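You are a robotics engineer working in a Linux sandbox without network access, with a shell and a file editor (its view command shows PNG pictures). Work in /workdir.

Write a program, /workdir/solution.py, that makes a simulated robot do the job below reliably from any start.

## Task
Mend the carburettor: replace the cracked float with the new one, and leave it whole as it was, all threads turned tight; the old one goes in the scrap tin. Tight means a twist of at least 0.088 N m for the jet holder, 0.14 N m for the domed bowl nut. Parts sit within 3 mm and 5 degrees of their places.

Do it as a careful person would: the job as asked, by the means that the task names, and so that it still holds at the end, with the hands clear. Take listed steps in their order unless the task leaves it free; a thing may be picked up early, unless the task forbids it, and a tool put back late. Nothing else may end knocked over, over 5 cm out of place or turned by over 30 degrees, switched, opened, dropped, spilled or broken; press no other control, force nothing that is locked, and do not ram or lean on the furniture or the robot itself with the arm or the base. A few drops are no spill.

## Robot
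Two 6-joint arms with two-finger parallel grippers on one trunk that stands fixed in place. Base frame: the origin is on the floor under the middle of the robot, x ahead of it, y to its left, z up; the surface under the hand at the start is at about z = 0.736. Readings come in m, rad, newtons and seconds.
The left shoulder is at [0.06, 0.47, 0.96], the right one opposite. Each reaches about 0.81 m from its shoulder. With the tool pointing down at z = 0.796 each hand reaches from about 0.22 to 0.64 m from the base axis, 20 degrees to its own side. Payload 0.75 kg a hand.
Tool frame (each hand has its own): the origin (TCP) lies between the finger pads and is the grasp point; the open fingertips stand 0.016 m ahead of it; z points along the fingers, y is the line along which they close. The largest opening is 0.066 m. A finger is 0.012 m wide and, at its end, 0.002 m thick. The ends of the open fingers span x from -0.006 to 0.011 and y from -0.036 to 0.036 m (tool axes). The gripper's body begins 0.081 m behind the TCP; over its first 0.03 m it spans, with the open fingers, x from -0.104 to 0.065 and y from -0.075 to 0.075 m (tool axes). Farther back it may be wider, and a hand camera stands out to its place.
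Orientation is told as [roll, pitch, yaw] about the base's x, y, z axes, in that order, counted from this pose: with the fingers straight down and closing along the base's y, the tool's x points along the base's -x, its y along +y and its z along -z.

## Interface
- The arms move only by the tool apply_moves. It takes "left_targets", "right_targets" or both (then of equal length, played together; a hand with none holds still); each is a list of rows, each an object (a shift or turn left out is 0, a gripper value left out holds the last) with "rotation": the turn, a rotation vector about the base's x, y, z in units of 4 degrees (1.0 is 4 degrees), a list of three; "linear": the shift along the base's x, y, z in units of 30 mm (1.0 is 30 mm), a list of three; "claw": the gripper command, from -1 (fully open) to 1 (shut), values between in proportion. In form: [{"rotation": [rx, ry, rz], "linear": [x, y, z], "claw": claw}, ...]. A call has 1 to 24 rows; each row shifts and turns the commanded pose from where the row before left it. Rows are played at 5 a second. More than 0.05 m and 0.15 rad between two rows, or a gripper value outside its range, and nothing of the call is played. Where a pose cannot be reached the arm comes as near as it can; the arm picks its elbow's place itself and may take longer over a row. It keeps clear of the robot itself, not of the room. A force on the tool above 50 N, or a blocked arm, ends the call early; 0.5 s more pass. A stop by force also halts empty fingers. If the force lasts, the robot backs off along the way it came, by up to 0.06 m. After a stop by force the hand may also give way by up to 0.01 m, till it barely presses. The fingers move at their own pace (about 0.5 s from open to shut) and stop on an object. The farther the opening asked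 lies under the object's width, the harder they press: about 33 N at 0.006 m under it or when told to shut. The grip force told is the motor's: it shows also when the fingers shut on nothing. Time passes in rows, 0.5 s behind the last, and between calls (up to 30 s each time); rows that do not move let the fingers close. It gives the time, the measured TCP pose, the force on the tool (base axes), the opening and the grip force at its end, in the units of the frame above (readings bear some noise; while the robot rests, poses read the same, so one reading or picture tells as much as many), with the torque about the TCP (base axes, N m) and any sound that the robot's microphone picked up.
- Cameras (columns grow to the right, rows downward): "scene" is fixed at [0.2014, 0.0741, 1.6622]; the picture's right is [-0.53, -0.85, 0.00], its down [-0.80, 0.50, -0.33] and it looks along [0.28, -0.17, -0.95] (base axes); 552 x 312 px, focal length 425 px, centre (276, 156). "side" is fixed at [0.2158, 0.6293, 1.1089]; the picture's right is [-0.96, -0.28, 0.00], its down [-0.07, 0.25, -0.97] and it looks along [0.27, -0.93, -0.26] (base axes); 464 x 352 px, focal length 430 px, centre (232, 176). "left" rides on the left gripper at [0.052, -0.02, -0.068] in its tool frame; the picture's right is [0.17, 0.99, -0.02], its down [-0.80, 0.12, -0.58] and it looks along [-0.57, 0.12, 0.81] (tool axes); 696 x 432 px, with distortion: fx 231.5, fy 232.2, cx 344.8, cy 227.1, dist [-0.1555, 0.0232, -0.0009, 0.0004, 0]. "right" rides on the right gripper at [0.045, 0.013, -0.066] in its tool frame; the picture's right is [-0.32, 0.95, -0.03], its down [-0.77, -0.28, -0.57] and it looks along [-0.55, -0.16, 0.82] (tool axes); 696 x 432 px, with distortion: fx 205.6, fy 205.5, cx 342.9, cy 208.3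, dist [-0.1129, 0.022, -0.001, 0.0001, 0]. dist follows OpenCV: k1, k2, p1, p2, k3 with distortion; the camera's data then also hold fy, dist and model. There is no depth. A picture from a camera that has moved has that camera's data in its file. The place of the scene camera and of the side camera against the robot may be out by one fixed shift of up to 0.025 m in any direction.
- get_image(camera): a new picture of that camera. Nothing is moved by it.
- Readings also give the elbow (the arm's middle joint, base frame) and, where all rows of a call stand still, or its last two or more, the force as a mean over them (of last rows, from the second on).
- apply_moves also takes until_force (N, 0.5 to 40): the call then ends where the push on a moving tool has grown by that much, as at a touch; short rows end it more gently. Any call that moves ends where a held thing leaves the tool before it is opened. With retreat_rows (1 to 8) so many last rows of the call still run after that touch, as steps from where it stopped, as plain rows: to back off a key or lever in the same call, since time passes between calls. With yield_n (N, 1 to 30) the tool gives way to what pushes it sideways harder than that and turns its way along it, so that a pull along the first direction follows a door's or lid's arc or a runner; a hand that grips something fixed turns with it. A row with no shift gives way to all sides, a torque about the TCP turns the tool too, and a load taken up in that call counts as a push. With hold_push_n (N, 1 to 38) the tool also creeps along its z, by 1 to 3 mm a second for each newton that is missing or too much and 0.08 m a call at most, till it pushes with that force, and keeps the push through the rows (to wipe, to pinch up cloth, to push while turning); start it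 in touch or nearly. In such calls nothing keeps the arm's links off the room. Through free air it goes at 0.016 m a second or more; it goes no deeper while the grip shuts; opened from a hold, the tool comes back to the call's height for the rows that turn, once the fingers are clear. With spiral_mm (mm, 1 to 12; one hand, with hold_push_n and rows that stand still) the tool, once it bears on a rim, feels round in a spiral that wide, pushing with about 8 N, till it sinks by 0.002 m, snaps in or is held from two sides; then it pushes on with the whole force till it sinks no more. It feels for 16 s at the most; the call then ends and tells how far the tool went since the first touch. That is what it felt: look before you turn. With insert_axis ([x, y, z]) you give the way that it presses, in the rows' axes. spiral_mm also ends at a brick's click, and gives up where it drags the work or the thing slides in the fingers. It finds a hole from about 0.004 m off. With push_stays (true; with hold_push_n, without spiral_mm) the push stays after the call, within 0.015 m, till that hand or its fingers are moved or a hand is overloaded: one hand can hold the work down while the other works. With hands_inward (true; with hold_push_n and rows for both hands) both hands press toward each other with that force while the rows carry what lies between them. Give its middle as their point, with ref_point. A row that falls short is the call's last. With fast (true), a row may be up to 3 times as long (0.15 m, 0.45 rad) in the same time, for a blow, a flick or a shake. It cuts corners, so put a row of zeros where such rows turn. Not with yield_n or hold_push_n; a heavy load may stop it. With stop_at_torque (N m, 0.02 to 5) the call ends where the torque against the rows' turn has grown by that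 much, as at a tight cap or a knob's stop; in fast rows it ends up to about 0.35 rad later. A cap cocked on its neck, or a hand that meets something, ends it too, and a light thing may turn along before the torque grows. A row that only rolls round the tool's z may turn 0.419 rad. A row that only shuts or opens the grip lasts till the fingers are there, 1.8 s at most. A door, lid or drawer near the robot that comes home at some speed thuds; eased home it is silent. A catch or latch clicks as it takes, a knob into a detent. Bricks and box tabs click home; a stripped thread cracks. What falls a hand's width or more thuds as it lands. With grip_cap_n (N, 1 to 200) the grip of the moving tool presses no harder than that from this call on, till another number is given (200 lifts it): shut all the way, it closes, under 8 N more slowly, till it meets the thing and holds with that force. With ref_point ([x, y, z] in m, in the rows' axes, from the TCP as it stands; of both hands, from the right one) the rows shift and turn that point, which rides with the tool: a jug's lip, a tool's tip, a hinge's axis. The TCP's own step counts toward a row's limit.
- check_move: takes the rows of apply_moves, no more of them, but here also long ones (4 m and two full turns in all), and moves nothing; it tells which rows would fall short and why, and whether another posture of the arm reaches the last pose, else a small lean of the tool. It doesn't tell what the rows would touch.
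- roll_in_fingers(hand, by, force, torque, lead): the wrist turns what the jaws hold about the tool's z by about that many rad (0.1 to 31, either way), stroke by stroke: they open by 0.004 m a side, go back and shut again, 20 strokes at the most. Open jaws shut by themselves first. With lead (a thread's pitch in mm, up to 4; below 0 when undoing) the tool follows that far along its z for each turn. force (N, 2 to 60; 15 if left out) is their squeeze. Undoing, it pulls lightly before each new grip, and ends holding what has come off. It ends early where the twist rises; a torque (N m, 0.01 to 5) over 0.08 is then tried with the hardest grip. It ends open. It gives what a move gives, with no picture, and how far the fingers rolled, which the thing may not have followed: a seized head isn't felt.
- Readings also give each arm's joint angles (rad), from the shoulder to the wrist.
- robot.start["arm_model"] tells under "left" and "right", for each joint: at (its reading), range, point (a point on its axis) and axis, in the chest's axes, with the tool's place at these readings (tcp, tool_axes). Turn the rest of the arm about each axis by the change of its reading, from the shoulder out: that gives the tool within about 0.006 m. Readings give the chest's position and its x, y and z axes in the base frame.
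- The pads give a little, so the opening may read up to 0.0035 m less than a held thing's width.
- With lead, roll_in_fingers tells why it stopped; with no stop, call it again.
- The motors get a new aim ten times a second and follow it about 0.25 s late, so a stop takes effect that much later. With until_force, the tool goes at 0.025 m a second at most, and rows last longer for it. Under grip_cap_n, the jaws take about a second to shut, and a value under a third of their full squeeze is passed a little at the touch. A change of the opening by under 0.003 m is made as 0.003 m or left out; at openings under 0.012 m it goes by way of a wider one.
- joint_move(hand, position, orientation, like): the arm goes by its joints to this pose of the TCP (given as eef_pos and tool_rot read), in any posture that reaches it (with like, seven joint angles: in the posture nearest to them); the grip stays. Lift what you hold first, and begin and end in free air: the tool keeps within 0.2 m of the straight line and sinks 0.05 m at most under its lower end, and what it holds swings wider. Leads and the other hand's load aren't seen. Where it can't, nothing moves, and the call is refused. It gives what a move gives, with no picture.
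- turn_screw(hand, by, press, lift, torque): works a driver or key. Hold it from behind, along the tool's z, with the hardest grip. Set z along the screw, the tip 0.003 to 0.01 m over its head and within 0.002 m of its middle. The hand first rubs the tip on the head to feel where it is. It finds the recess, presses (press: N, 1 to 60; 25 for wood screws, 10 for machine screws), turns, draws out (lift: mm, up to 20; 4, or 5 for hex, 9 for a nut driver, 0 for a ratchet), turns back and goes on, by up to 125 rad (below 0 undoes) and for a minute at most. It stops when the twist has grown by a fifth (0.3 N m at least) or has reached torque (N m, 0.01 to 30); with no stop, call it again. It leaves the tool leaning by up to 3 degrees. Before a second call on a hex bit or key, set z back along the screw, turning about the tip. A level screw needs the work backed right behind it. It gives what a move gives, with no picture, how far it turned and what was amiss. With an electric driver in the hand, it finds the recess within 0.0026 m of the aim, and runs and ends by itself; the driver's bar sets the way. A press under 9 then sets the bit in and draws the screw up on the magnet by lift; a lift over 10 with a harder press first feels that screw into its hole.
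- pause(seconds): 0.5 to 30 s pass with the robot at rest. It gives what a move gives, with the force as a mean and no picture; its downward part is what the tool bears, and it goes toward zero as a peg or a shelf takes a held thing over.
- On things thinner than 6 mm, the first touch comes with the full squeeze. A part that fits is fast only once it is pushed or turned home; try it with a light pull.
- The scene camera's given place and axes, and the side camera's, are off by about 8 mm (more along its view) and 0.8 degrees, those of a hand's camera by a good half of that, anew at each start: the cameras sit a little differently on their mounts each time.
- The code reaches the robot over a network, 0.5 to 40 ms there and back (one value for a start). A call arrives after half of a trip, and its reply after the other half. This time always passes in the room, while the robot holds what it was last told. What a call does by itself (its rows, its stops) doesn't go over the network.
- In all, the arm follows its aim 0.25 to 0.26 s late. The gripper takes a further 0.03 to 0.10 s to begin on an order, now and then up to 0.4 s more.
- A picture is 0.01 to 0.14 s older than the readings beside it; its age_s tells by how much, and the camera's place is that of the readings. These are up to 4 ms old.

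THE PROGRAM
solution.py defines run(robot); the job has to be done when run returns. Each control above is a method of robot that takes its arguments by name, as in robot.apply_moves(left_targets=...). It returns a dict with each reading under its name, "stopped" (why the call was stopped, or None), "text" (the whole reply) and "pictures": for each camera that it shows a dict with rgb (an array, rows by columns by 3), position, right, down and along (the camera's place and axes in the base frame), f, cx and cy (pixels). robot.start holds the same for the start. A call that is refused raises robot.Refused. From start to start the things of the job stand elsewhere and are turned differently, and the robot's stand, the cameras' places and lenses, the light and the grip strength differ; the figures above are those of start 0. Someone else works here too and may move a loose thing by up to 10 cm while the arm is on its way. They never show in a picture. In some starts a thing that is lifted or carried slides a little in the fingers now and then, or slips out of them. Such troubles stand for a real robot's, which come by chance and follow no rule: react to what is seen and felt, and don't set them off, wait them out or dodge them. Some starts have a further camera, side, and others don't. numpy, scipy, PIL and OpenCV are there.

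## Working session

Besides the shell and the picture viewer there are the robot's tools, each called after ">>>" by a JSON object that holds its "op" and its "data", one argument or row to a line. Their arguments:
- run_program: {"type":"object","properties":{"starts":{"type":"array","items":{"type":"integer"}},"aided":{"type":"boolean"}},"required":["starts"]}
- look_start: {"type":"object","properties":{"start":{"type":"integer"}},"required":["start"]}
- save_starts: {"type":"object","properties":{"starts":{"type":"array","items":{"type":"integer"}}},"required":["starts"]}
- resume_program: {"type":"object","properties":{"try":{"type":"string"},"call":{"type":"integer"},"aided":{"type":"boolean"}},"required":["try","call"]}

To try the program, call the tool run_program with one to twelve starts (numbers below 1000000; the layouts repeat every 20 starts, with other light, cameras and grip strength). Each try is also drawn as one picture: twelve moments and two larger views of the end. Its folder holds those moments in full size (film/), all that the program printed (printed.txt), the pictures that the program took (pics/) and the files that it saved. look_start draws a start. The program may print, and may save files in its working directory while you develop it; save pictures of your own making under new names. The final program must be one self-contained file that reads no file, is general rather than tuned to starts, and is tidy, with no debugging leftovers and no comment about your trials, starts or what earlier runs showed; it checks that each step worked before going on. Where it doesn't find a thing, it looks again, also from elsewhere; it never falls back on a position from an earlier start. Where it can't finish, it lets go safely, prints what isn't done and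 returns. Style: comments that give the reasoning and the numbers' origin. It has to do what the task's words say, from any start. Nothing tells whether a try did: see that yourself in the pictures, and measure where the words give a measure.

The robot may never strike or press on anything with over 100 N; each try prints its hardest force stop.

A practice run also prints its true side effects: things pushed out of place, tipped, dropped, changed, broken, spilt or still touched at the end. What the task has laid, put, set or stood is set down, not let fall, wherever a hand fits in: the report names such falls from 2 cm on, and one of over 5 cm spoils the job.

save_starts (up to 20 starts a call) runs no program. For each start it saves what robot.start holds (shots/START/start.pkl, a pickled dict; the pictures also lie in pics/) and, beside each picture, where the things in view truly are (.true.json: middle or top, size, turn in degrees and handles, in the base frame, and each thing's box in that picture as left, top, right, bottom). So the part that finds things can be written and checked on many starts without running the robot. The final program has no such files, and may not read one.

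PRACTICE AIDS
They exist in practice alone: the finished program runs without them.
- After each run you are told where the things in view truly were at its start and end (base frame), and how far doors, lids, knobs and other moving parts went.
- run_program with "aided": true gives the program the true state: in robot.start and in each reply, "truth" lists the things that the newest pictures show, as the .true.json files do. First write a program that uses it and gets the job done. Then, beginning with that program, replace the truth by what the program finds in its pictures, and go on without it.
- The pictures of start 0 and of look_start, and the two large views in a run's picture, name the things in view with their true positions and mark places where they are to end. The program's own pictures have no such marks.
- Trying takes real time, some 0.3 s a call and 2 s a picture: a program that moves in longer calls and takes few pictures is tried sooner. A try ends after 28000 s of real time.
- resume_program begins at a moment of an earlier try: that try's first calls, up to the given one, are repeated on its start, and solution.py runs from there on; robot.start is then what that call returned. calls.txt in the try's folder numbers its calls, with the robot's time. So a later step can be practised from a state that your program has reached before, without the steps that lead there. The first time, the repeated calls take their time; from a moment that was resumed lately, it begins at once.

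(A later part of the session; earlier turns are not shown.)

```bash
cd /workdir && ls && wc -l src/*.py && cat src/10_core.py src/20_arm.py
```

```text
a.txt
abs.pkl
b.txt
base.py
build.py
calls.py
dev_head.py
dev_tail.py
ds_hand.pkl
ds_seen.pkl
e1.py
ed.py
fitm.py
held.pkl
lib.py
mk_abs.py
mkds.py
mkds2.py
mont.py
moved.py
o.png
o_baf.png
o_bow.png
o_dom.png
o_jet.png
off.py
old_vision.py
pics
resume.py
runs
sfm.py
shots
solution.py
src
src_v1
src_v2
src_v3
src_v4
src_v5
src_v6
start0
t_abs.py
t_abs2.py
t_b.py
t_bare.py
t_bf.py
t_c.py
t_c2.py
t_cal.py
t_cam.py
t_drop.py
t_e.py
t_e2.py
t_f.py
t_fit.py
t_fl.py
t_g.py
t_gx.py
t_h.py
t_h2.py
t_h3.py
t_h4.py
t_i.py
t_i2.py
t_j.py
t_l.py
t_n.py
t_o.py
t_p.py
t_park.py
t_plan.py
t_r.py
t_r2.py
t_r3.py
t_r4.py
t_room.py
t_s.py
t_seen.py
t_sh.py
t_sh2.py
t_slip.py
t_stud.py
t_t.py
t_t2.py
t_t3.py
t_tin.py
t_turns.py
t_v.py
t_w.py
t_x.py
t_z.py
tab.py
ut.py
x1.py
x_common.py
x_drag.py
x_drop.py
x_tip.py
x_w.py
x_w2.py
x_washer.py
  146 src/10_core.py
  251 src/20_arm.py
  188 src/30_calib.py
  249 src/40_vision.py
   80 src/50_parts.py
  847 src/60_job.py
 1761 total
import contextlib
import copy
import itertools

import cv2
import numpy as np
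from scipy import ndimage
from scipy.linalg import block_diag
from scipy.optimize import least_squares
from scipy.sparse import coo_matrix
from scipy.sparse.csgraph import connected_components
from scipy.spatial.transform import Rotation

UP = np.array([0.0, 0.0, 1.0])
LEVEL = np.array([1.0, 1.0, 0.0])           # keeps the level part of a vector
FINGERS_DOWN = np.diag([-1.0, 1.0, -1.0])   # tool axes at roll = pitch = yaw = 0
MOVING = [0, 1, 3, 4, 5, 6]                 # the third of the seven listed joints is fixed
TIP = 0.014                                 # fingertips ahead of the TCP, as the hand cameras show them
FULL_OPENING = 0.066                        # robot's data
TABLE_ABOUT = 0.736                         # robot's data; only a first guess, the cameras measure it


class Trouble(Exception):
    """A step that could not be done, even after its retries."""


class Mishap(Trouble):
    """Something went wrong that a fresh look and another try may put right."""


def turn(vector):
    return cv2.Rodrigues(np.asarray(vector, float))[0]


def turn_between(start, end):
    return Rotation.from_matrix(end @ start.T).as_rotvec()


def norm(vector):
    return np.linalg.norm(vector, axis=-1)


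def unit(vector):
    return vector / norm(vector)[..., None]


# ---------------------------------------------------------------- geometry

class Kinematics:
    """The chain described by robot.start["arm_model"], in the base frame."""

    def __init__(self, start, side):
        model = start["arm_model"][side]
        chest, chest_axes = np.array(start["chest position"]), np.array(start["chest axes"])
        # The left arm counts its three twisting joints the other way; turned round, both arms work alike.
        self.signs = np.array([-1, 1, 1, -1, 1, -1]) if side == "left" else np.ones(6)
        self.rest = self.signs * np.array(model["at"])[MOVING]
        self.limits = np.array(model["range"])[MOVING]
        self.points = chest + np.array(model["point"])[MOVING] @ chest_axes
        self.axes = self.signs[:, None] * unit(np.array(model["axis"])[MOVING] @ chest_axes)
        self.tcp = chest + np.array(model["tcp"]) @ chest_axes
        self.tool = Rotation.from_matrix((np.array(model["tool_axes"]) @ chest_axes).T).as_matrix()
        self.shoulder, self.origin = self.points[1], np.zeros(3)

    def move(self, shift):
        """Shift the whole chain; origin keeps where the frame of the readings then lies."""
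        self.points, self.tcp, self.origin = self.points + shift, self.tcp + shift, self.origin + shift

    def chain(self, q):
        """TCP position, tool axes and Jacobian at the joint angles q."""
        R, t, axes, points = np.eye(3), np.zeros(3), [], []
        for axis, point, angle in zip(self.axes, self.points, q - self.rest):
            axes.append(R @ axis)
            points.append(R @ point + t)
            step = turn(axis * angle)
            t, R = t + R @ (point - step @ point), R @ step
        p, axes = R @ self.tcp + t, np.array(axes)
        return p, R @ self.tool, np.vstack([np.cross(axes, p - np.array(points)).T, axes.T])

    def pose(self, q):
        return self.chain(q)[:2]

    def allows(self, q):
        """Whether these angles are in range and clear of the straight wrist, where the arm would flip."""
        return bool(np.all((q > self.limits[:, 0]) & (q < self.limits[:, 1])) and q[4] > 0.15)

    def solve(self, p, R, seed):
        """Joint angles nearest to seed for a pose, or None where it is out of reach."""
        q = np.array(seed, float)
        for _ in range(40):
            at, axes, J = self.chain(q)
            error = np.r_[p - at, turn_between(axes, R)]
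            if np.abs(error).max() < 1e-6:
                return q
            step = np.linalg.solve(J.T @ J + 1e-6 * np.eye(6), J.T @ error)
            q += step * min(1.0, 0.4 / np.abs(step).max())
            q[2] = max(q[2], 0.01)          # the elbow never bends backwards
        return None

    def posture(self, p, R):
        """Joint angles for a pose with the elbow up and the wrist unflipped, or None."""
        heading = np.arctan2(*(p - self.shoulder)[1::-1])
        across = R[:, 1] @ turn(UP * heading)
        return self.solve(p, R, [heading, 0.4, 1.4, 0.0, 1.3, np.arctan2(across[0], across[1])])


class View:
    """A picture with its camera's place (C) and axes (columns of R: right, down, along)."""

    def __init__(self, picture):
        self.rgb = picture["rgb"]
        self.K = np.array([[picture["f"], 0, picture["cx"]],
                           [0, picture.get("fy", picture["f"]), picture["cy"]], [0, 0, 1.0]])
        self.dist = np.array(picture.get("dist", np.zeros(5)), float)
        self.C = np.array(picture["position"], float)
        axes = np.array([picture["right"], picture["down"], picture["along"]])
        self.R = Rotation.from_matrix(axes.T).as_matrix()

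    def project(self, points):
        """Pixels of points; those behind or far beside the lens land outside the picture."""
        local = (np.asarray(points) - self.C) @ self.R
        depth = np.maximum(local[..., 2], 1e-4)
        x, y = local[..., 0] / depth, local[..., 1] / depth
        k1, k2, p1, p2, k3 = self.dist
        # Past the angle where it stops growing, the lens polynomial would fold points back into the picture.
        trial = np.linspace(0, 9, 91)
        widest = trial[1 + trial * (3 * k1 + trial * (5 * k2 + trial * 7 * k3)) < 0.1].min(initial=9.0)
        r2 = np.minimum(x * x + y * y, widest)
        gain = 1 + r2 * (k1 + r2 * (k2 + r2 * k3))
        u = x * gain + 2 * p1 * x * y + p2 * (r2 + 2 * x * x)
        v = y * gain + p1 * (r2 + 2 * y * y) + 2 * p2 * x * y
        pixels = np.stack([u, v], -1) * np.diag(self.K)[:2] + self.K[:2, 2]
        return np.where((r2 < widest)[..., None], pixels, -1000.0)

    def undistort(self, pixels):
        pixels = np.array(pixels, float).reshape(-1, 1, 2)
        return cv2.undistortPointsIter(pixels, self.K, self.dist, None, None, (3, 60, 1e-9))[:, 0]

    def rays(self, pixels):
        flat = self.undistort(pixels)
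        return unit(np.c_[flat, np.ones(len(flat))] @ self.R.T)

    def on_level(self, pixels, z):
        rays = self.rays(pixels)
        return self.C + rays * (z - self.C[2]) / rays[:, 2:]

# ---------------------------------------------------------------- one arm

class Arm:
    """One arm, moved in joint space so that each joint's friction can be allowed for.

    q and R are the true joint angles and tool axes: the readings plus the calibrated offsets.
    p is the point that is steered: between the fingertips, or the underside of what they hold.
    """

    # How far each joint trails its aim (rad): half the hysteresis seen when it is swept to and fro.
    PLAY = np.array([0.003, 0.014, 0.006, 0.003, 0.002, 0.002])
    # The aims' lead (rad) in the middle of the play, which gravity sets: the centimetre that the tool hangs low.
    SAG = np.array([0, -0.02, -0.006, 0, 0, 0])
    # Joint travel (rad) that counts as one unit of cost in a fine correction; the sticky shoulder is spared.
    EASE = np.array([0.02, 0.004, 0.02, 0.008, 0.012, 0.03])
    # Shift of the aims (rad) for one more newton straight down, from the arm's stiffness of about 1.5 N/mm.
    PRESS = np.array([0, 0.001, 0.0014, 0, 0, 0])

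    def __init__(self, robot, side):
        self.robot, self.side = robot, side
        self.kin = Kinematics(robot.start, side)
        self.offsets, self.table = np.zeros(6), None
        self.point = np.zeros(3)
        self.take(robot.start)
        self.aim = self.motors              # what the motors are told, as joint angles
        self.slack = np.zeros(6)            # -1..1: on which side of its play each joint stands
        self.trail = []                     # each free move of the joints, and how far their aims then led
        self.sag = self.SAG.copy()
        camera = View(robot.start["pictures"][side])
        self.mount = self.R.T @ (camera.C - self.p), self.R.T @ camera.R
        self.top_ray = self.R.T @ camera.rays([(camera.K[0, 2], 0)])[0]
        self.carry(None)

    def take(self, reply):
        """Keep the readings of a reply."""
        read = {key[len(self.side) + 1:]: value for key, value in reply.items()
                if key.startswith(self.side + "_")}
        coarse = self.kin.signs * np.array(read["joint angles"])[MOVING]
        # The pose is told to 0.1 mm, finer than the joint angles are.
        axes = Rotation.from_euler("xyz", read["tool_rot"]).as_matrix() @ FINGERS_DOWN
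        fine = self.kin.solve(self.kin.origin + read["eef_pos"], axes, coarse)
        self.motors = coarse if fine is None else fine
        self.q = self.motors + self.offsets
        self.tcp, self.R = self.kin.pose(self.q)
        self.p = self.tcp + self.R @ self.point
        self.width, self.squeeze = read["gripper_width"], read["grip_force"]
        self.force, self.moment = np.array(read["contact_force"]), np.array(read["moment"])
        self.reply = reply
        DEV.took(self)  #dev
        return reply

    def shift_frame(self, shift):
        self.kin.move(shift)
        self.take(self.reply)

    def carry(self, part):
        """From now on steer this part, which the fingers have centred between them (None: the fingertips)."""
        self.load, self.held_width = part, self.width
        self.point = UP * TIP if part is None else self.R.T @ (part.place - self.tcp) * [1, 0, 1]
        self.p = self.tcp + self.R @ self.point

    def look(self, with_load=False):
        """A picture with the calibrated camera's pose; the fingers are masked, and unless asked for, their load."""
        view = View(self.robot.get_image(camera=self.side)["pictures"][self.side])
        view.motors = self.motors
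        view.C, view.R = self.tcp + self.R @ self.mount[0], self.R @ self.mount[1]
        solids = [self.tcp + corners @ self.R.T for corners in finger_solids(self.width)]
        if self.load and not with_load:
            solids.append(self.p + circles([(self.load.radius + 0.002, h) for h in (0, self.load.height)]))
        view.hidden = cover(view, solids)
        DEV.view(view, self)  #dev
        return view

    def stand_back(self, R, drop, margin):
        """The shift of the hand that brings into view what lies drop below it, and margin all round."""
        lens, ray, back = R @ (self.mount[0] - self.point), R @ self.top_ray, unit(R[:, 0] * LEVEL)
        nearest = lens - ray * (lens[2] + drop) / ray[2]
        return back * max(margin - nearest @ back, 0)

    def attitude(self, place, spin=0.0, lean=0.0):
        """Tool axes over a place. At spin 0 the fingers close across the arm and lean points them outward;
        they always close along a level line, so a part keeps level under any spin."""
        heading = np.arctan2(*(place - self.kin.shoulder)[1::-1])
        return turn(UP * (heading + spin)) @ turn([0, -lean, 0]) @ FINGERS_DOWN

    def upright(self):
        return turn(np.cross(self.R[:, 2], -UP)) @ self.R

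    def posture(self, p, R):
        return self.kin.posture(p - R @ self.point, R)

    def within_reach(self, p, R, bend):
        """The point, drawn in toward the shoulder till the elbow keeps that bend (rad)."""
        for _ in range(150):
            q = self.posture(p, R)
            if q is not None and q[2] > bend:
                break
            p = p - 0.002 * unit((p - self.kin.shoulder) * LEVEL)
        return p

    def play(self, steps, opening=None, rest=1, **options):
        """Play rows for each step of the joints' aims, then rest rows, and check that the load is still held."""
        if not all(self.kin.allows(self.aim + sum(steps[:n + 1])) for n in range(len(steps))):
            raise Trouble("the %s arm would leave its joints' range" % self.side)
        rows, start, (p, R) = [], self.motors, self.kin.pose(self.aim)
        for step in steps:
            self.aim = self.aim + step
            self.slack = np.clip(self.slack + step / self.PLAY, -1, 1)
            p_next, R_next = self.kin.pose(self.aim)
            shift, rotation = p_next - p, turn_between(R, R_next)
            parts = int(max(norm(shift) / 0.048, norm(rotation) / (0.3 if "fast" in options else 0.145))) + 1
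            rows += [{"linear": (shift / parts / 0.03).tolist(),
                      "rotation": (np.degrees(rotation) / parts / 4).tolist()} for _ in range(parts)]
            p, R = p_next, R_next
        rows += [{"linear": [0, 0, 0]} for _ in range(rest)]
        if opening is not None:
            rows[0]["claw"] = float(np.clip(1 - 2 * opening / FULL_OPENING, -1, 1))
        for first in range(0, len(rows), 24):
            targets = {self.side + "_targets": rows[first:first + 24]}
            if self.take(self.robot.apply_moves(**targets, **options))["stopped"]:
                break
        stopped = self.reply["stopped"] or np.abs(self.aim - self.motors).max() > 0.3
        if stopped:                         # the sum of the rows no longer tells the aim
            DEV.note("STOP", stopped)  #dev
            self.aim, self.slack = self.motors + self.sag, np.zeros(6)
            self.refresh()
        elif abs(self.force[2]) < 4.5:
            self.trail.append((self.motors - start, self.aim - self.motors))
        if self.load and self.width < self.held_width - 0.003:      # more than a hexagon's corners make
            part, part.place = self.load, self.p.copy()
            self.carry(None)
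            raise Mishap("the %s slipped out of the fingers" % part.name)
        if stopped:
            raise Mishap("the %s arm was stopped on its way" % self.side)

    def jump(self, aim):
        """Go by the joints. The order is absolute, so it also ends any drift in the sum of the rows."""
        p, R = self.kin.pose(aim)
        angles = Rotation.from_matrix(R @ FINGERS_DOWN).as_euler("xyz")
        like = np.insert(self.kin.signs * aim, 2, 0)
        self.take(self.robot.joint_move(hand=self.side, position=(p - self.kin.origin).tolist(),
                                        orientation=angles.tolist(), like=like.tolist()))
        self.aim, self.slack = aim, np.clip(self.slack + (aim - self.aim) / self.PLAY, -1, 1)

    def refresh(self):
        """Make sure of the aim, and learn from the moves so far where each joint's mid-play lies."""
        with contextlib.suppress(self.robot.Refused):
            self.jump(self.aim)
        for joint, (moves, leads) in enumerate(np.transpose(self.trail)):
            sides = leads[moves > 0.001], leads[moves < -0.001]
            if min(map(len, sides)) >= 3:
                self.sag[joint] = np.mean([np.median(side) for side in sides])

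    def glide(self, p, R, pace=0.02, **options):
        """Go in a straight line, pace metres a row; the wrist rolls the way that stays in its range."""
        goal = self.posture(p, R)
        if goal is None:
            raise Trouble("the %s arm cannot reach %s" % (self.side, np.round(p, 3)))
        roll = goal[5] - self.q[5]
        shift, swing = p - self.p, turn_between(self.R, R @ turn(-roll * UP))
        count = int(max(norm(shift) / pace, (norm(swing) + abs(roll)) / 0.135)) + 1
        steps, q, slack = [], self.q, self.slack
        for part in np.arange(1, count + 1) / count:
            axes = turn(part * swing) @ self.R @ turn(part * roll * UP)
            last, q = q, self.kin.solve(self.p + part * shift - axes @ self.point, axes, q)
            if q is None:
                raise Trouble("the %s arm has no straight way to %s" % (self.side, np.round(p, 3)))
            # A joint that reverses gets its play taken up as it sets off.
            before, slack = slack, np.clip(slack + (q - last) / (0.6 * self.PLAY), -1, 1)
            steps.append(q - last + self.PLAY * (slack - before))
        self.play(steps, **options)

    def roll(self, angle, **options):
        """Turn the last joint alone; seen from above, a positive angle is clockwise and tightens."""
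        pieces = int(abs(angle) / 2) + 1
        self.play(pieces * [np.r_[np.zeros(5), angle / pieces]], **options)

    def nudge(self, shift, R):
        """One small correction that puts position before orientation (0.2 mm weighs as 0.25 degrees)."""
        J = self.kin.chain(self.q)[2]
        lead = J[:3] @ ((self.aim - self.motors - self.sag) * [1, 0, 1, 1, 1, 1]) * LEVEL
        if norm(lead) > 0.008:              # something holds the tool: about 3 N sideways is enough
            shift = shift - unit(lead) * max(shift @ unit(lead), 0)
        weight = np.repeat([1 / 0.0002, 1 / 0.0044], 3)
        J[:3] += np.cross(J[3:].T, self.p - self.tcp).T
        J, wish = J * weight[:, None], np.r_[shift, 0.4 * turn_between(self.R, R)] * weight
        self.play([np.linalg.solve(J.T @ J + np.diag(self.EASE ** -2), J.T @ wish)])

    def settle(self, p, R, within=0.0006, height=0.0015):
        """Correct by halves (whole corrections overshoot) until that near, sideways and in height."""
        for _ in range(25):
            error = p - self.p
            if (norm(error[:2]) < within and abs(error[2]) < max(height, within)
                    and norm(turn_between(self.R, R)) < max(0.012, 8 * within)):
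                return True
            self.nudge(0.5 * error, R)
        return False

    def steady(self, **options):
        """Rest with the shoulder's and elbow's aims near mid-play, where the motors' jitter cannot shift them."""
        self.play([(self.motors + self.sag - self.aim) * [0, 0.7, 0.5, 0, 0, 0]], rest=2, **options)

    def creep(self, p, R, step=0.002, limit=3.5):
        """Go up or down to p in small corrected steps. False if more than limit newtons resist."""
        way, dragging, resisted = np.sign(p[2] - self.p[2]), [2.0], 0
        # First wind the shoulder's aim through its play, or the elbow would swing the hand sideways.
        start, wind = self.q[1], self.PLAY[1] * (1 + way * self.slack[1])
        for _ in range(6 if wind > 0.002 else 0):
            self.play([np.eye(6)[1] * -way * wind])
            wind = 0.004
            if abs(self.q[1] - start) > 0.0008 or -way * self.force[2] > 5:
                break
        for _ in range(int(2 * abs(p[2] - self.p[2]) / step) + 40):
            error, before = p - self.p, self.p[2]
            if way * error[2] < 0.0005:
                return True
            stride = min(step * np.clip(1.6 - norm(error[:2]) / 0.0012, 0.4, 1), max(0.7 * abs(error[2]), 0.0008))
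            self.nudge(0.5 * error * LEVEL + way * stride * UP, R)
            push = -way * self.force[2]
            if way * (self.p[2] - before) > 0.0008:
                dragging.append(min(push, 5.0))                 # what friction alone makes the force read
            excess = push - np.median(dragging)
            resisted = resisted + 1 if excess > limit else 0
            if resisted >= 2 or excess > 2.5 * limit:
                break
        return False

    def bear(self, force):
        """Take all strain off what the tool rests on or grips, then press straight down with about that force."""
        self.play([self.motors + self.sag + self.PRESS * force - self.aim])
        self.slack, start = np.zeros(6), self.p[2]
        for _ in range(6):
            missing = force - self.force[2]
            if abs(missing) < 2 or abs(self.p[2] - start) > 0.0008:
                break
            self.play([self.PRESS * np.clip(missing, -6, 6)])

    def twist(self):
        """The torque against a tightening turn, as the mean of three readings."""
        readings = []
        for _ in range(3):
            self.play([])
            readings.append(self.moment[2])
        return np.mean(readings)

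    def grip(self, force):
        self.play([], opening=0, rest=4, grip_cap_n=force)

    def release(self, opening):
        self.carry(None)
        self.play([], opening=opening, rest=2)
```

```bash
cd /workdir && cat src/60_job.py
```

```text
# ---------------------------------------------------------------- the job

# Fingertip poses for the survey of the right arm (mirrored for the left), all over 4 cm above the tallest part:
# x, y, z, yaw, and the tilts away from the shoulder and across. Varied tilts and yaws bring out the offsets.
SURVEY = [(.36, -.50, .95, -.4, .1, -.1), (.36, -.42, .95, .3, 0, 0), (.42, -.34, .97, .5, .25, 0),
          (.28, -.30, .94, 0, 0, .2), (.36, -.25, .94, -.9, 0, 0), (.42, -.20, .95, .2, 0, -.2),
          (.34, -.18, .94, 1.4, 0, 0), (.34, -.16, .95, 2.4, 0, 0), (.30, -.14, .99, .8, -.2, 0),
          (.40, -.08, .96, 0, .3, 0), (.28, -.04, .95, -.6, 0, 0), (.33, 0, .96, .5, .3, .15),
          (.30, .06, .97, -.1, .45, -.15)]
SIXTH = np.pi / 3           # a hexagon's period
PITCH = 0.001               # of both threads
ROLL_END = 2.93             # the last joint's range is 3.05 rad either way
SIDE_LIMIT = 0.5            # a wall may stand by the bench: the hands go out little farther than the shoulders
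TRUNK_FRONT = 0.135         # nearer than this x, the robot holds its hands off its own frame
HARD_GRIP = 33              # N, all that the gripper has
PAD_MIDDLE = 0.002          # the pads lie this far along the tool's x; at their edge, a round part is squeezed out
MOST_LEAN = np.radians(46)  # leaning farther, the gripper's body would meet the table before the fingers do


class Job:
    def __init__(self, robot):
        self.arms = [Arm(robot, "right"), Arm(robot, "left")]
        self.working, self.last_round = None, None

    # ------------------------------------------------------------ getting to know the scene

    def stand_by(self, arm):
        place = arm.kin.shoulder * LEVEL + [0.24, 0, 0.99]
        arm.jump(arm.posture(place, arm.attitude(place)) - arm.offsets)

    def scan(self, arm, shift):
        mirror, views = 1 if arm.side == "right" else -1, []
        back = norm(arm.stand_back(FINGERS_DOWN, 0.2, 0.07))
        # A narrow lens leaves gaps, so it takes a second row of pictures on its way home, from farther back.
        for (x, y, z, yaw, lean, sway), back in [(pose, 0) for pose in SURVEY] + [
                (pose, back) for pose in SURVEY[::-1] if back > 0.04]:
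            place = (np.array([x, y, z]) + shift) * [1, mirror, 1]
            outward = unit((place - arm.kin.shoulder) * LEVEL)
            R = turn(lean * np.cross(outward, UP) + sway * mirror * outward) @ turn(UP * yaw * mirror) @ FINGERS_DOWN
            arm.glide(place - back * outward, R, pace=0.03, rest=4)
            views.append(arm.look())
        self.stand_by(arm)
        return views

    def survey(self):
        """Calibrate both arms and find all things; if anything is missed, look again from other places."""
        DEV.mark("survey")  #dev
        for shift in ((0, 0, 0), (0.02, 0, 0.02), (-0.03, 0.02, 0.01)):
            self.withdraw()
            try:
                views = {arm: self.scan(arm, shift) for arm in self.arms}
                self.find_body(views)
                self.find_things(views)
                return self.feel_heights(self.main)
            except Trouble as trouble:
                missed = trouble
                DEV.note("RESURVEY", trouble)  #dev
        raise missed

    def find_body(self, views):
        found = {}
        for arm in self.arms:
            calibrate(arm, views[arm])
            found[arm] = find_carburettor(views[arm], arm.table)
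            DEV.note(arm.side, "carb", *found[arm], arm.table, arm.offsets * 1e3)  #dev
        surest = max(found.values(), key=lambda option: option[0])[1]
        self.main = main = min(self.arms, key=lambda arm: norm((surest - arm.kin.shoulder) * LEVEL))
        (score, middle), self.table, close = found[main], main.table, None
        if score < 0.3:
            raise Trouble("the carburettor was not found")
        # Each arm's own picture of the room is off by some mm: use the main arm's. More than that is a false find.
        for arm in self.arms:
            apart = (middle - found[arm][1]) * LEVEL
            shift = apart * (norm(apart) < 0.025) + UP * (main.table - arm.table)
            arm.shift_frame(shift)
            for view in views[arm]:
                view.C = view.C + shift
            DEV.recal(views[arm])  #dev
        for _ in range(3):
            self.mm, self.foot = (middle[2] - self.table) / WASHER_MIDDLE, np.r_[middle[:2], self.table]
            close = close or self.walk_round(main)
            middle, share = fit(close, scaled(WASHER_EDGE, self.mm), middle, [0.005, 0.005, 0.01, 0.0005], reach=0.005)
        DEV.note("main", main.side, "foot", self.foot * 1e3, "scale", self.mm * 1e3, "share", share)  #dev
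        if share < 0.5 or not 0.00085 < self.mm < 0.00115:
            raise Trouble("the carburettor's washer was not recognised")

    def size_parts(self):
        self.parts = {name: Part(name, self.mm, **sizes) for name, sizes in PARTS.items()}
        for part in self.parts.values():
            part.place = self.seat(part)
        return self.parts["new float"]

    def find_things(self, views):
        score, self.tin, _ = max((find_tin(seen, self.foot, 0.35, TIN_SIZE * self.mm) for seen in views.values()),
                                 key=lambda found: found[0])
        DEV.note("tin", float(score), self.tin * 1e3)  #dev
        if score < 0.4:
            raise Trouble("the scrap tin was not found")
        new, middle = self.size_parts(), np.array([0.38, self.foot[1], self.table + BOARD_SIZE[2] * self.mm])
        places, scores, seen = max(((*search(seen[::2], new.rims, middle, 0.4, 0.003), seen) for seen in views.values()),
                                   key=lambda found: found[1].max())
        new.place, new.on = places[scores.argmax()], "table"
        DEV.note("float", scores.max(), scores[norm(places - new.place) > 0.02].max(), new.place * 1e3)  #dev
        if scores.max() < 0.65:
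            raise Trouble("the new float was not found")
        self.board = Plan(seen, middle[2]).board(new.place, BOARD_SIZE * self.mm)
        spots, rooms = zip(*(Plan(seen, self.table).room() for seen in views.values()))
        self.lay_out(spots[0], np.max(rooms, axis=0))

    def lay_out(self, spots, room):
        """Map where a part might stand, by each spot's distance from the nearest edge or pin, and the leaflet's height."""
        centre, yaw, size = self.board
        beyond = outside(spots, *self.board)
        # A pin stands up to 4 cm in from each corner of the board.
        from_pins = norm((np.abs((spots - centre) @ turn(UP * yaw)) - size / 2) * LEVEL) - 0.04
        self.room = np.where(beyond < 0, np.minimum(-beyond, from_pins), np.minimum(beyond, room))
        self.spots = spots + (beyond < 0)[..., None] * UP * size[2]
        # What is not wood behind the other things is the leaflet; it rises 14 mm for each 10 from its front edge.
        paper = (room == 0) & (spots[..., 0] > self.foot[0] + 0.12) & (beyond > 0.02) & (norm(spots - self.tin) > 0.1)
        self.leaflet = np.minimum(0.014 * np.maximum.accumulate(paper).cumsum(0), 0.22)

    def touch(self, arm, place):
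        """The height at which the shut fingertips meet something near a place."""
        R = arm.attitude(place)
        self.travel(arm, arm.within_reach(place + 0.02 * UP, R, 0.25), R)
        arm.grip(15)
        if arm.creep(place - 0.014 * UP, R, step=0.0015) or arm.p[2] > place[2] + 0.007:
            raise Trouble("the fingers do not feel things at the height where the camera saw them")
        felt = arm.p.copy()
        DEV.st(arm, place, "touch")  #dev
        arm.bear(0)
        arm.creep(felt + 0.012 * UP, R, step=0.004, limit=8)
        return felt[2]

    def feel_heights(self, arm):
        """Touch the nut and the table. The pictures leave heights unsure by some millimetres, and the
        slanted hand camera turns each of those into half a millimetre sideways."""
        seen, new_place = self.table + WASHER_MIDDLE * self.mm, self.parts["new float"].place
        top = self.touch(arm, self.foot + UP * NUT_TOP * self.mm)
        spot = self.parking_spot(arm, self.parts["jet holder"], 0.0)
        shift = (self.touch(arm, spot) - spot[2]) * UP
        self.foot, self.tin, self.spots = self.foot + shift, self.tin + shift, self.spots + shift
        self.table = self.foot[2]
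        self.mm = (top - self.table) / NUT_TOP
        new = self.size_parts()
        new.place, new.on = new_place + shift, "table"
        # What the camera still gets wrong at the washer is its own place along the fingers.
        arm.mount = arm.mount[0] + UP * (seen - self.table - WASHER_MIDDLE * self.mm), arm.mount[1]
        DEV.note("scale", self.mm * 1e3, "camera z", (seen - self.table - WASHER_MIDDLE * self.mm) * 1e3)  #dev
        for other in self.arms:
            other.shift_frame(shift * (other is not arm))

    # ------------------------------------------------------------ looking closely

    def seat(self, part):
        return self.foot + UP * part.seat

    def walk_round(self, arm, lean=0.0):
        """Three pictures of the carburettor from different sides, so that one-sided errors cancel."""
        if self.last_round and self.last_round[-1].motors is arm.motors and not lean:
            return self.last_round          # the hand has not moved since
        above, views = self.foot + UP * (NUT_TOP * self.mm + 0.02), []
        for spin in (0.5, -0.5, 0.0) if lean else (2.1, -2.1, 0.0):
            R = arm.attitude(self.foot, spin, lean)
            self.travel(arm, arm.within_reach(above + arm.stand_back(R, 0.09, 0.035), R, 0.25), R, FULL_OPENING)
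            views.append(arm.look())
        self.last_round = None if lean else views
        return views

    def landmark(self):
        """The rims by which the body is known in its present state."""
        if self.parts["bowl"].on != "stud":
            return scaled(GASKET, self.mm)
        if self.parts["domed nut"].on == "stud":
            return [(rings + [0, WASHER_MIDDLE * self.mm], *rest) for rings, *rest in scaled(WASHER_EDGE, self.mm)]
        return scaled([(STUD_RINGS, "not red" if self.parts["washer"].on == "stud" else "brass", FAR)], self.mm)

    def body_in(self, views, radius):
        """The body's foot in these views, or None if it is not within radius of where it stood."""
        score, foot = pinpoint(views, self.landmark(), self.foot, radius)
        DEV.note("body", (foot - self.foot) * 1e3, score)  #dev
        return foot if score > 0.55 else None

    def locate_body(self, arm, lean=0.0):
        """The body stands loose and may have shifted. Only the main arm's view counts; the other's is laid onto it."""
        for _ in range(3):
            views = self.walk_round(arm, lean)
            foot = next((at for radius in (0.02, 0.12) for at in [self.body_in(views, radius)] if at is not None), None)
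            if foot is not None:
                moved = foot - self.foot
                if arm is self.main or norm(moved) > 0.025:
                    self.foot = self.foot + moved * LEVEL
                else:
                    arm.shift_frame(-moved)
                if norm(moved) < 0.008:
                    return
            self.last_round = None
        raise Trouble("the carburettor is no longer where it stood")

    def inspect(self, arm, part):
        """Score and place of a part at the stud: as low as it can go by itself, or (less likely) perched higher up."""
        views, found = self.walk_round(arm), []
        low = self.seat(part) + UP * np.clip(part.place[2] - self.seat(part)[2], 0, part.turns * PITCH)
        doubt = 0.3 if part.home else 0.15
        for rise in [0, *np.arange(0.006, self.table + STUD_TOP * self.mm + 0.003 - low[2], 0.003)]:
            places, scores = search(views, part.rims[:1], low + UP * rise, 0.025)
            found.append((scores.max() - doubt * (rise > 0), rise, places[scores.argmax()]))
        score, rise, place = max(found, key=lambda option: option[0])
        DEV.note("inspect", rise, score, (place - low) * 1e3)  #dev
        part.home = part.home and score > part.proof and not rise
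        return score, place

    def body(self):
        """Upright cylinders (foot, radius, height) round the carburettor's base, flanges and bowl."""
        return [(self.foot, 0.072, 0.025), (self.foot, 0.06, 0.09), (self.foot, 0.03, 0.155)]

    def things(self, but):
        loose = [(p.place, p.radius, p.height) for p in self.parts.values() if p.on == "table" and p is not but]
        return self.body() + [(self.tin, 0.066, 0.025)] + loose

    def vantages(self, arm, place, R):
        """Pictures from high over a place, then from six spots round it."""
        for offset in [np.zeros(3), *circles([(0.11, 0)], 6)]:
            spot = place + offset + arm.stand_back(R, 0.18, 0.07)
            spot[:2] = np.clip(spot[:2], (0.25, -SIDE_LIMIT), (0.52, SIDE_LIMIT))       # between trunk and leaflet
            self.travel(arm, self.overhead(arm, spot, R), R, None if arm.load else FULL_OPENING)
            yield arm.look(), offset

    def levels(self):
        return self.table, self.table + BOARD_SIZE[2] * self.mm

    def hide_body(self, view, share):
        """A copy of a view with that share of the carburettor's width masked: it has brass and steel of its own."""
        view = copy.copy(view)
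        view.hidden = view.hidden | cover(view, [at + circles([(share * r, 0), (share * r, h)]) for at, r, h in self.body()])
        return view

    def doubts(self, part, places):
        """What to take off the scores of places at the wrong height for the board, or where another part lies."""
        wrong = (outside(places, *self.board) < part.radius / 2) != (places[:, 2] > self.table + 0.004)
        return 0.1 * wrong + sum(norm((places - other.place) * LEVEL) < other.radius + 0.005
                                 for other in self.parts.values() if other is not part and other.on != "stud")

    def sight(self, view, part, centre, radius, levels):
        """Score and place of a part that stands upright at one of these heights."""
        found, views = [], [self.hide_body(view, 1.0 if radius > 0.1 else 0.7)]
        for level in levels:
            places, scores = search(views, part.marks, np.r_[centre[:2], level], radius)
            scores -= self.doubts(part, places)
            found.append((scores.max(), places[scores.argmax()]))
        score, place = max(found, key=lambda option: option[0])
        place = fit(views, part.rims, place, [0.003, 0.003, 1e-5, 0.0004])[0] if score > 0.3 else place
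        DEV.note("seen", (place - part.place) * 1e3, *[float(f[0]) for f in found])  #dev
        return score, place

    def sight_again(self, arm, part):
        score, place = self.sight(arm.look(), part, part.place, 0.015, [part.place[2]])
        if score < 0.4:
            raise Mishap("the %s has been moved" % part.name)
        part.place = place

    def sight_fallen(self, views, part, centre, radius):
< truncated lines 264-556 >
...s) > 0.02 or part.axis[2] < 1:
            raise Mishap("the %s has been moved" % part.name)
        R = self.stance(arm, part, part.place, lean)[1]
        self.travel(arm, part.place + UP * (part.height + 0.015), R, FULL_OPENING)
        self.sight_again(arm, part)
        self.grasp(arm, part, R)
        arm.creep(arm.p + 0.008 * UP, R, step=0.004, limit=8)

    def stand_up(self, arm, part):
        """Take a part that has fallen over, or into a tight spot, with the hand leaning;
        then set it down at a free spot, leaning whichever way brings it nearest to upright."""
        DEV.mark("stand " + part.name)  #dev
        any_way = np.radians(np.arange(0, 360, 30))
        along = (part.place - self.foot) * LEVEL if part.on == "body" else part.axis      # the fingers close across it
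        headings = any_way if along[2] else any_way[::6] + np.arctan2(*along[1::-1])
        R = self.slant(arm, part, part.place, headings, -UP, part.axis)[1]
        if self.strain(arm, part, part.place, R) > 10:
            raise Trouble("the fallen %s cannot be reached" % part.name)
        middle, across = part.place + part.middle(part.axis), part.width if part.axis[2] > 0 else 2 * part.radius
        goal = middle + R @ [-0.003, 0, 0.004]              # the part's middle well on the pads
        self.travel(arm, goal + UP * (part.radius + 0.015), R, across + 0.016)
        if not arm.creep(goal, R):
            arm.bear(0)
        arm.grip(min(part.squeeze, 10))
        DEV.st(arm, goal, "gripped", R[2, 0])  #dev
        if not 0.75 < arm.width / across < 1.25:
            raise Mishap("the fingers missed the %s" % part.name)
        part.place, axis = middle, part.axis @ arm.R
        arm.carry(part)
        DEV.snap(arm)  #dev
        _, R, spot = min(((*self.slant(arm, part, spot, any_way, axis, UP), spot)
                          for spot in self.free_spots(arm, part)[::20]), key=lambda way: round(way[0], 1))
        self.travel(arm, spot + UP * (part.radius + 0.025), R)
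        if arm.creep(spot - 0.01 * UP, R):
            raise Trouble("nothing took the %s's weight" % part.name)
        DEV.st(arm, spot, "down", arm.R @ axis)  #dev
        # Let go while still on its edge, it would fall back; dragged along, it swings on over between the fingers.
        for _ in range(3 if R[2] @ axis < 0.7 else 0):
            arm.bear(4)
            arm.nudge(-0.007 * unit(R @ axis * LEVEL), R)
        arm.bear(0)
        DEV.snap(arm)  #dev
        part.place = np.r_[arm.p[:2], spot[2]]
        arm.release(FULL_OPENING)
        arm.creep(arm.p + UP * 2 * part.radius, R, step=0.004, limit=8)

    # ------------------------------------------------------------ on and off the stud

    def draw_off(self, arm, R):
        above = self.foot + UP * (STUD_TOP * self.mm + 0.01)
        free = arm.creep(above, R, step=0.003, limit=4.5)
        DEV.st(arm, above, "drawn", free)  #dev
        DEV.snap(arm)  #dev
        return free

    def take_off(self, arm, part, lean):
        DEV.mark("take " + part.name)  #dev
        R, part.home = arm.attitude(self.foot, 0.0, lean), False
        part.place = np.r_[self.foot[:2], part.place[2]]
        if part.turns:
            return self.unscrew(arm, part)
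        self.grasp(arm, part, R)
        for angle in (0.6, -1.2, 1.2, -1.2, 0.6):
            if self.draw_off(arm, R):
                return
            arm.bear(-2)            # a part that binds on the stud comes loose when twisted under a light pull
            if not lean:
                arm.roll(angle)
                R = arm.upright()
        self.thread_on(arm, part, R)
        self.let_go(arm, part, "stud")
        raise Mishap("the %s sticks on the stud" % part.name)

    def thread_on(self, arm, part, R):
        """Lower the held part over the stud till it rests on its seat, or a nut on its thread.

        Sliding it about would drag the loose body or tip the part in the fingers. So where it lands too high
        it is lifted again, and tried at the likeliest spot that the landings so far have not ruled out."""
        goal = self.seat(part) + UP * part.turns * PITCH
        spots = level_grid(goal[:2] - 0.004, goal[:2] + 0.004, 0.0004, goal[2]).reshape(-1, 3)
        chance = np.exp(-norm((spots - goal) @ R * [1, 1.5, 1]) / 0.0012)     # the fingers centre it along their y
        for _ in range(10):
            spot, above_tip = spots[chance.argmax()], self.table + STUD_TOP * self.mm + 0.004
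            if arm.p[2] > above_tip + 0.002:
                arm.creep(np.r_[spot[:2], above_tip], R)
            arm.settle(np.r_[spot[:2], arm.p[2]], R, 0.0004)
            arm.creep(spot - 0.005 * UP, R, step=0.0015 if part.hold else 0.001)
            DEV.st(arm, goal, "contact", (spot - goal) * 1e3)  #dev
            DEV.snap(arm)  #dev
            if arm.p[2] < goal[2] + part.leeway:
                return True
            if part.name == "washer" and arm.p[2] < above_tip - 0.006:
                break                       # only a washer that has tipped in the fingers stops below the stud's tip
            slack = 0.0016 if arm.p[2] > goal[2] + 0.0105 else 0.001        # the fits get closer toward the seat
            chance *= 1 - 0.97 * np.exp(-(norm((spots - arm.p) * LEVEL) / slack) ** 4)
            arm.bear(0)
            arm.creep(arm.p + 0.003 * UP, R, limit=8)
        return False

    def put_on(self, arm, part, lean):
        DEV.mark("put " + part.name)  #dev
        R = arm.attitude(self.foot, 2.6 if part.turns else 0.0, lean)       # wound back for a long first stroke
        self.travel(arm, arm.within_reach(self.foot + UP * (STUD_TOP * self.mm + 0.016), R, 0.2), R)
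        if part.held:
            self.look_in_hand(arm, part)
        DEV.snap(arm)  #dev
        if not self.thread_on(arm, part, R):
            raise Mishap("the %s did not go over the stud" % part.name)
        if part.turns:
            self.screw_down(arm, part)
        else:
            self.let_go(arm, part, "stud")
        part.home = True

    # ------------------------------------------------------------ threads

    def regrip(self, arm, part, end, squeeze, back=0.0):
        """Open, roll by whole sixths toward one end (+1, -1) of the wrist's range, centre and grip again."""
        arm.release(part.opening + 0.004)
        views, angle = [], end * SIXTH * np.floor((ROLL_END - end * arm.aim[5]) / SIXTH)
        for step in (angle - end * np.pi, end * np.pi):
            arm.roll(step, fast=True, rest=2)
            views.append(arm.look())
        # A stroke off centre drags the loose body along. From opposite sides, an error in height cancels.
        score, seen = pinpoint(views, part.rims, part.place, 0.01)
        DEV.note("nut at", (seen - part.place) * 1e3, score)  #dev
        if score > 0.4:
            self.foot, part.place = np.r_[seen[:2], self.table], np.r_[seen[:2], part.place[2]]
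        arm.refresh()
        goal = part.place + UP * part.hold - back * arm.upright()[:, 0]
        arm.settle(goal, arm.upright(), 0.0008)
        arm.steady()
        arm.grip(squeeze)
        DEV.st(arm, goal, "regrip")  #dev
        if abs(arm.width - part.width) > 0.004:
            raise Mishap("the fingers missed the %s" % part.name)

    def face_flats(self, arm, part):
        """Feel the hexagon's width at three angles and turn the fingers to where it is least."""
        widths = []
        for _ in range(3):
            arm.grip(10)
            widths.append(arm.width)
            arm.release(part.opening)
            arm.roll(SIXTH / 3)
        widest = np.angle(np.dot(widths, np.exp(2j * np.pi * np.arange(3) / 3))) / 6
        DEV.note("flats", np.array(widths) * 1e3, widest)  #dev
        arm.roll(widest - SIXTH / 2)

    def unscrew(self, arm, part):
        arm.release(part.opening)
        arm.creep(part.place + UP * part.hold, arm.upright())
        arm.steady()
        self.face_flats(arm, part)
        turns, start, free = 0.0, part.place[2], self.seat(part)[2] + part.turns * PITCH
        while turns < part.turns + 4:
            self.regrip(arm, part, 1, part.squeeze if turns else HARD_GRIP, PAD_MIDDLE / 2 * (turns > part.turns))
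            arm.bear(1 if turns else 8)         # keeps the loose body from turning along while the thread breaks free
            before = arm.q[5]
            arm.roll(-ROLL_END - arm.aim[5])
            turns += (before - arm.q[5]) / (2 * np.pi)
            part.place[2] = min(start + turns * PITCH, free)
            DEV.st(arm, self.seat(part), "undone", turns)  #dev
            arm.bear(1)
            if turns > part.turns + 0.9:
                arm.carry(part)
                DEV.snap(arm)  #dev
                if self.draw_off(arm, arm.upright()):
                    return
                arm.bear(0)
                arm.carry(None)
        raise Mishap("the %s does not come off" % part.name)

    def screw_down(self, arm, part):
        """Run the nut down its thread, in short steps near the end, till the twist rises; then tighten it."""
        turns, twists, start = 0.0, [], self.seat(part)[2] + part.turns * PITCH
        while turns < part.turns + 3:
            arm.bear(5 if arm.load else 3)
            snug = False
            while arm.aim[5] < ROLL_END - 0.2 and not snug:
                step = min(0.4 if turns < part.turns - 1.7 else 0.14, ROLL_END - 0.1 - arm.aim[5])
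                arm.roll(step)
                turns += step / (2 * np.pi)
                twists.append(arm.moment[2])
                idle = np.median(twists)                    # what the wrist's own friction reads
                snug = len(twists) > 4 and twists[-1] > idle + 0.06 and arm.twist() > idle + 0.05
            DEV.st(arm, self.seat(part), "snug" if snug else "done up", turns, np.array(twists[-4:]) - idle)  #dev
            if arm.load and arm.p[2] > start + 0.001 and self.draw_off(arm, arm.upright()):
                raise Mishap("the %s did not take its thread" % part.name)
            part.place, part.on = self.seat(part) + UP * max(part.turns - turns, 0) * PITCH, "stud"
            arm.carry(None)
            arm.bear(1)
            if snug and self.tighten(arm, part, idle):
                return self.rise(arm, part)
            self.regrip(arm, part, -1, part.squeeze, PAD_MIDDLE / 2 * (turns > part.turns - 1.7))
        raise Mishap("the %s does not get tight" % part.name)

    def tighten(self, arm, part, idle):
        """Turn on till three readings in a row average 0.11 N m past the figure asked (one is good to 0.02).
        It is done briskly and pressing down, because the loose body creeps round for as long as the twist lasts."""
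        self.regrip(arm, part, -1, HARD_GRIP, PAD_MIDDLE)
        arm.bear(12)
        twists, reached = [0.0, 0.0], 0.0
        while reached < part.torque + 0.11 and len(twists) < (22 if reached > 0.04 else 10):
            arm.roll(0.04, rest=0)                          # the twist grows by 0.008 N m for each degree
            twists.append(arm.moment[2] - idle)
            reached = max(reached, np.mean(twists[-3:]))
        DEV.note("twists", np.array(twists[2:]))  #dev
        DEV.st(arm, self.seat(part), "tight")  #dev
        arm.bear(1)
        DEV.snap(arm)  #dev
        return reached > part.torque + 0.05

    # ------------------------------------------------------------ the steps

    def back_off(self, part):
        """Get the hand out of a mishap: put down what it still holds, else just open and rise."""
        arm = self.working
        lean = np.arcsin(norm(arm.R[:2, 2]))
        for _ in range(3):
            with contextlib.suppress(Mishap):
                if not arm.load:
                    return self.rise(arm, part)
                if norm((arm.p - self.foot) * LEVEL) < 0.03:
                    arm.bear(0)
                    if not self.draw_off(arm, arm.R):
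                        return self.let_go(arm, part, "stud")
                return self.set_down(arm, part, lean if lean > 0.05 else 0.0, "table")
        raise Trouble("the %s hand cannot get clear of the %s" % (arm.side, part.name))

    def move(self, name, to):
        """Bring a part to the table, the tin or the stud, and see that it is there; go on from wherever it is."""
        part, reason = self.parts[name], "the %s does not stay in its place" % name
        for _ in range(12):
            self.locate_body(self.main)
            goals = {"table": [], "tin": [self.tin], "stud": [self.seat(part)]}[to]
            arm, lean = self.route(part, [part.place] + goals)
            if arm is not self.main or lean:
                self.locate_body(arm, lean)
            cramped = self.stance(arm, part, part.place, lean)[0] > lean + 1.5
            upset = part.on == "body" or (part.on == "table" and (part.axis[2] < 1 or cramped))
            try:
                if upset:
                    self.stand_up(arm, part)
                elif part.on == "table" and to == "stud":
                    self.pick_up(arm, part, lean)
                    self.put_on(arm, part, lean)
                else:                       # a part that sits badly goes by way of the table, for a straight grip
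                    (self.take_off if part.on == "stud" else self.pick_up)(arm, part, lean)
                    self.set_down(arm, part, lean, "tin" if to == "tin" else "table")
            except Mishap as mishap:
                reason, upset = str(mishap), True
                DEV.note("MISHAP", reason, arm.p * 1e3)  #dev
                DEV.snap(arm)  #dev
                self.back_off(part)
            self.track_down(arm, part, lean, upset)
            if part.on == to and {"table": part.axis[2] == 1, "tin": True, "stud": part.home}[to]:
                return
        raise Trouble(reason)

    def finish(self):
        """Lower whatever is still held till something takes its weight, let go, and take the hands away."""
        arm = self.working
        if arm and arm.load:
            arm.creep(np.r_[arm.p[:2], self.table - 0.01], arm.R)
            self.let_go(arm, arm.load, None)
        if arm:
            arm.release(FULL_OPENING)
        self.withdraw()


OUTER_PARTS = ["domed nut", "washer", "bowl", "jet holder", "baffle"]
STEPS = ([(name, "table") for name in OUTER_PARTS] + [("cracked float", "tin"), ("new float", "stud")]
         + [(name, "stud") for name in reversed(OUTER_PARTS)])


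def run(robot):
    job, to_do = Job(robot), list(STEPS)
    try:
        job.survey()
        while to_do:
            DEV.checkpoint(job, len(STEPS) - len(to_do))  #dev
            job.move(*to_do[0])
            to_do.pop(0)
    except (Trouble, robot.Refused) as trouble:
        print("Stopped: %s. Not done: %s." % (trouble, ", ".join("%s to the %s" % step for step in to_do)))
        DEV.note(_tb.format_exc())  #dev
    try:
        job.finish()
    except (Trouble, robot.Refused) as trouble:
        print("The hands are not clear: %s." % trouble)
    DEV.note("END", len(to_do))  #dev
```

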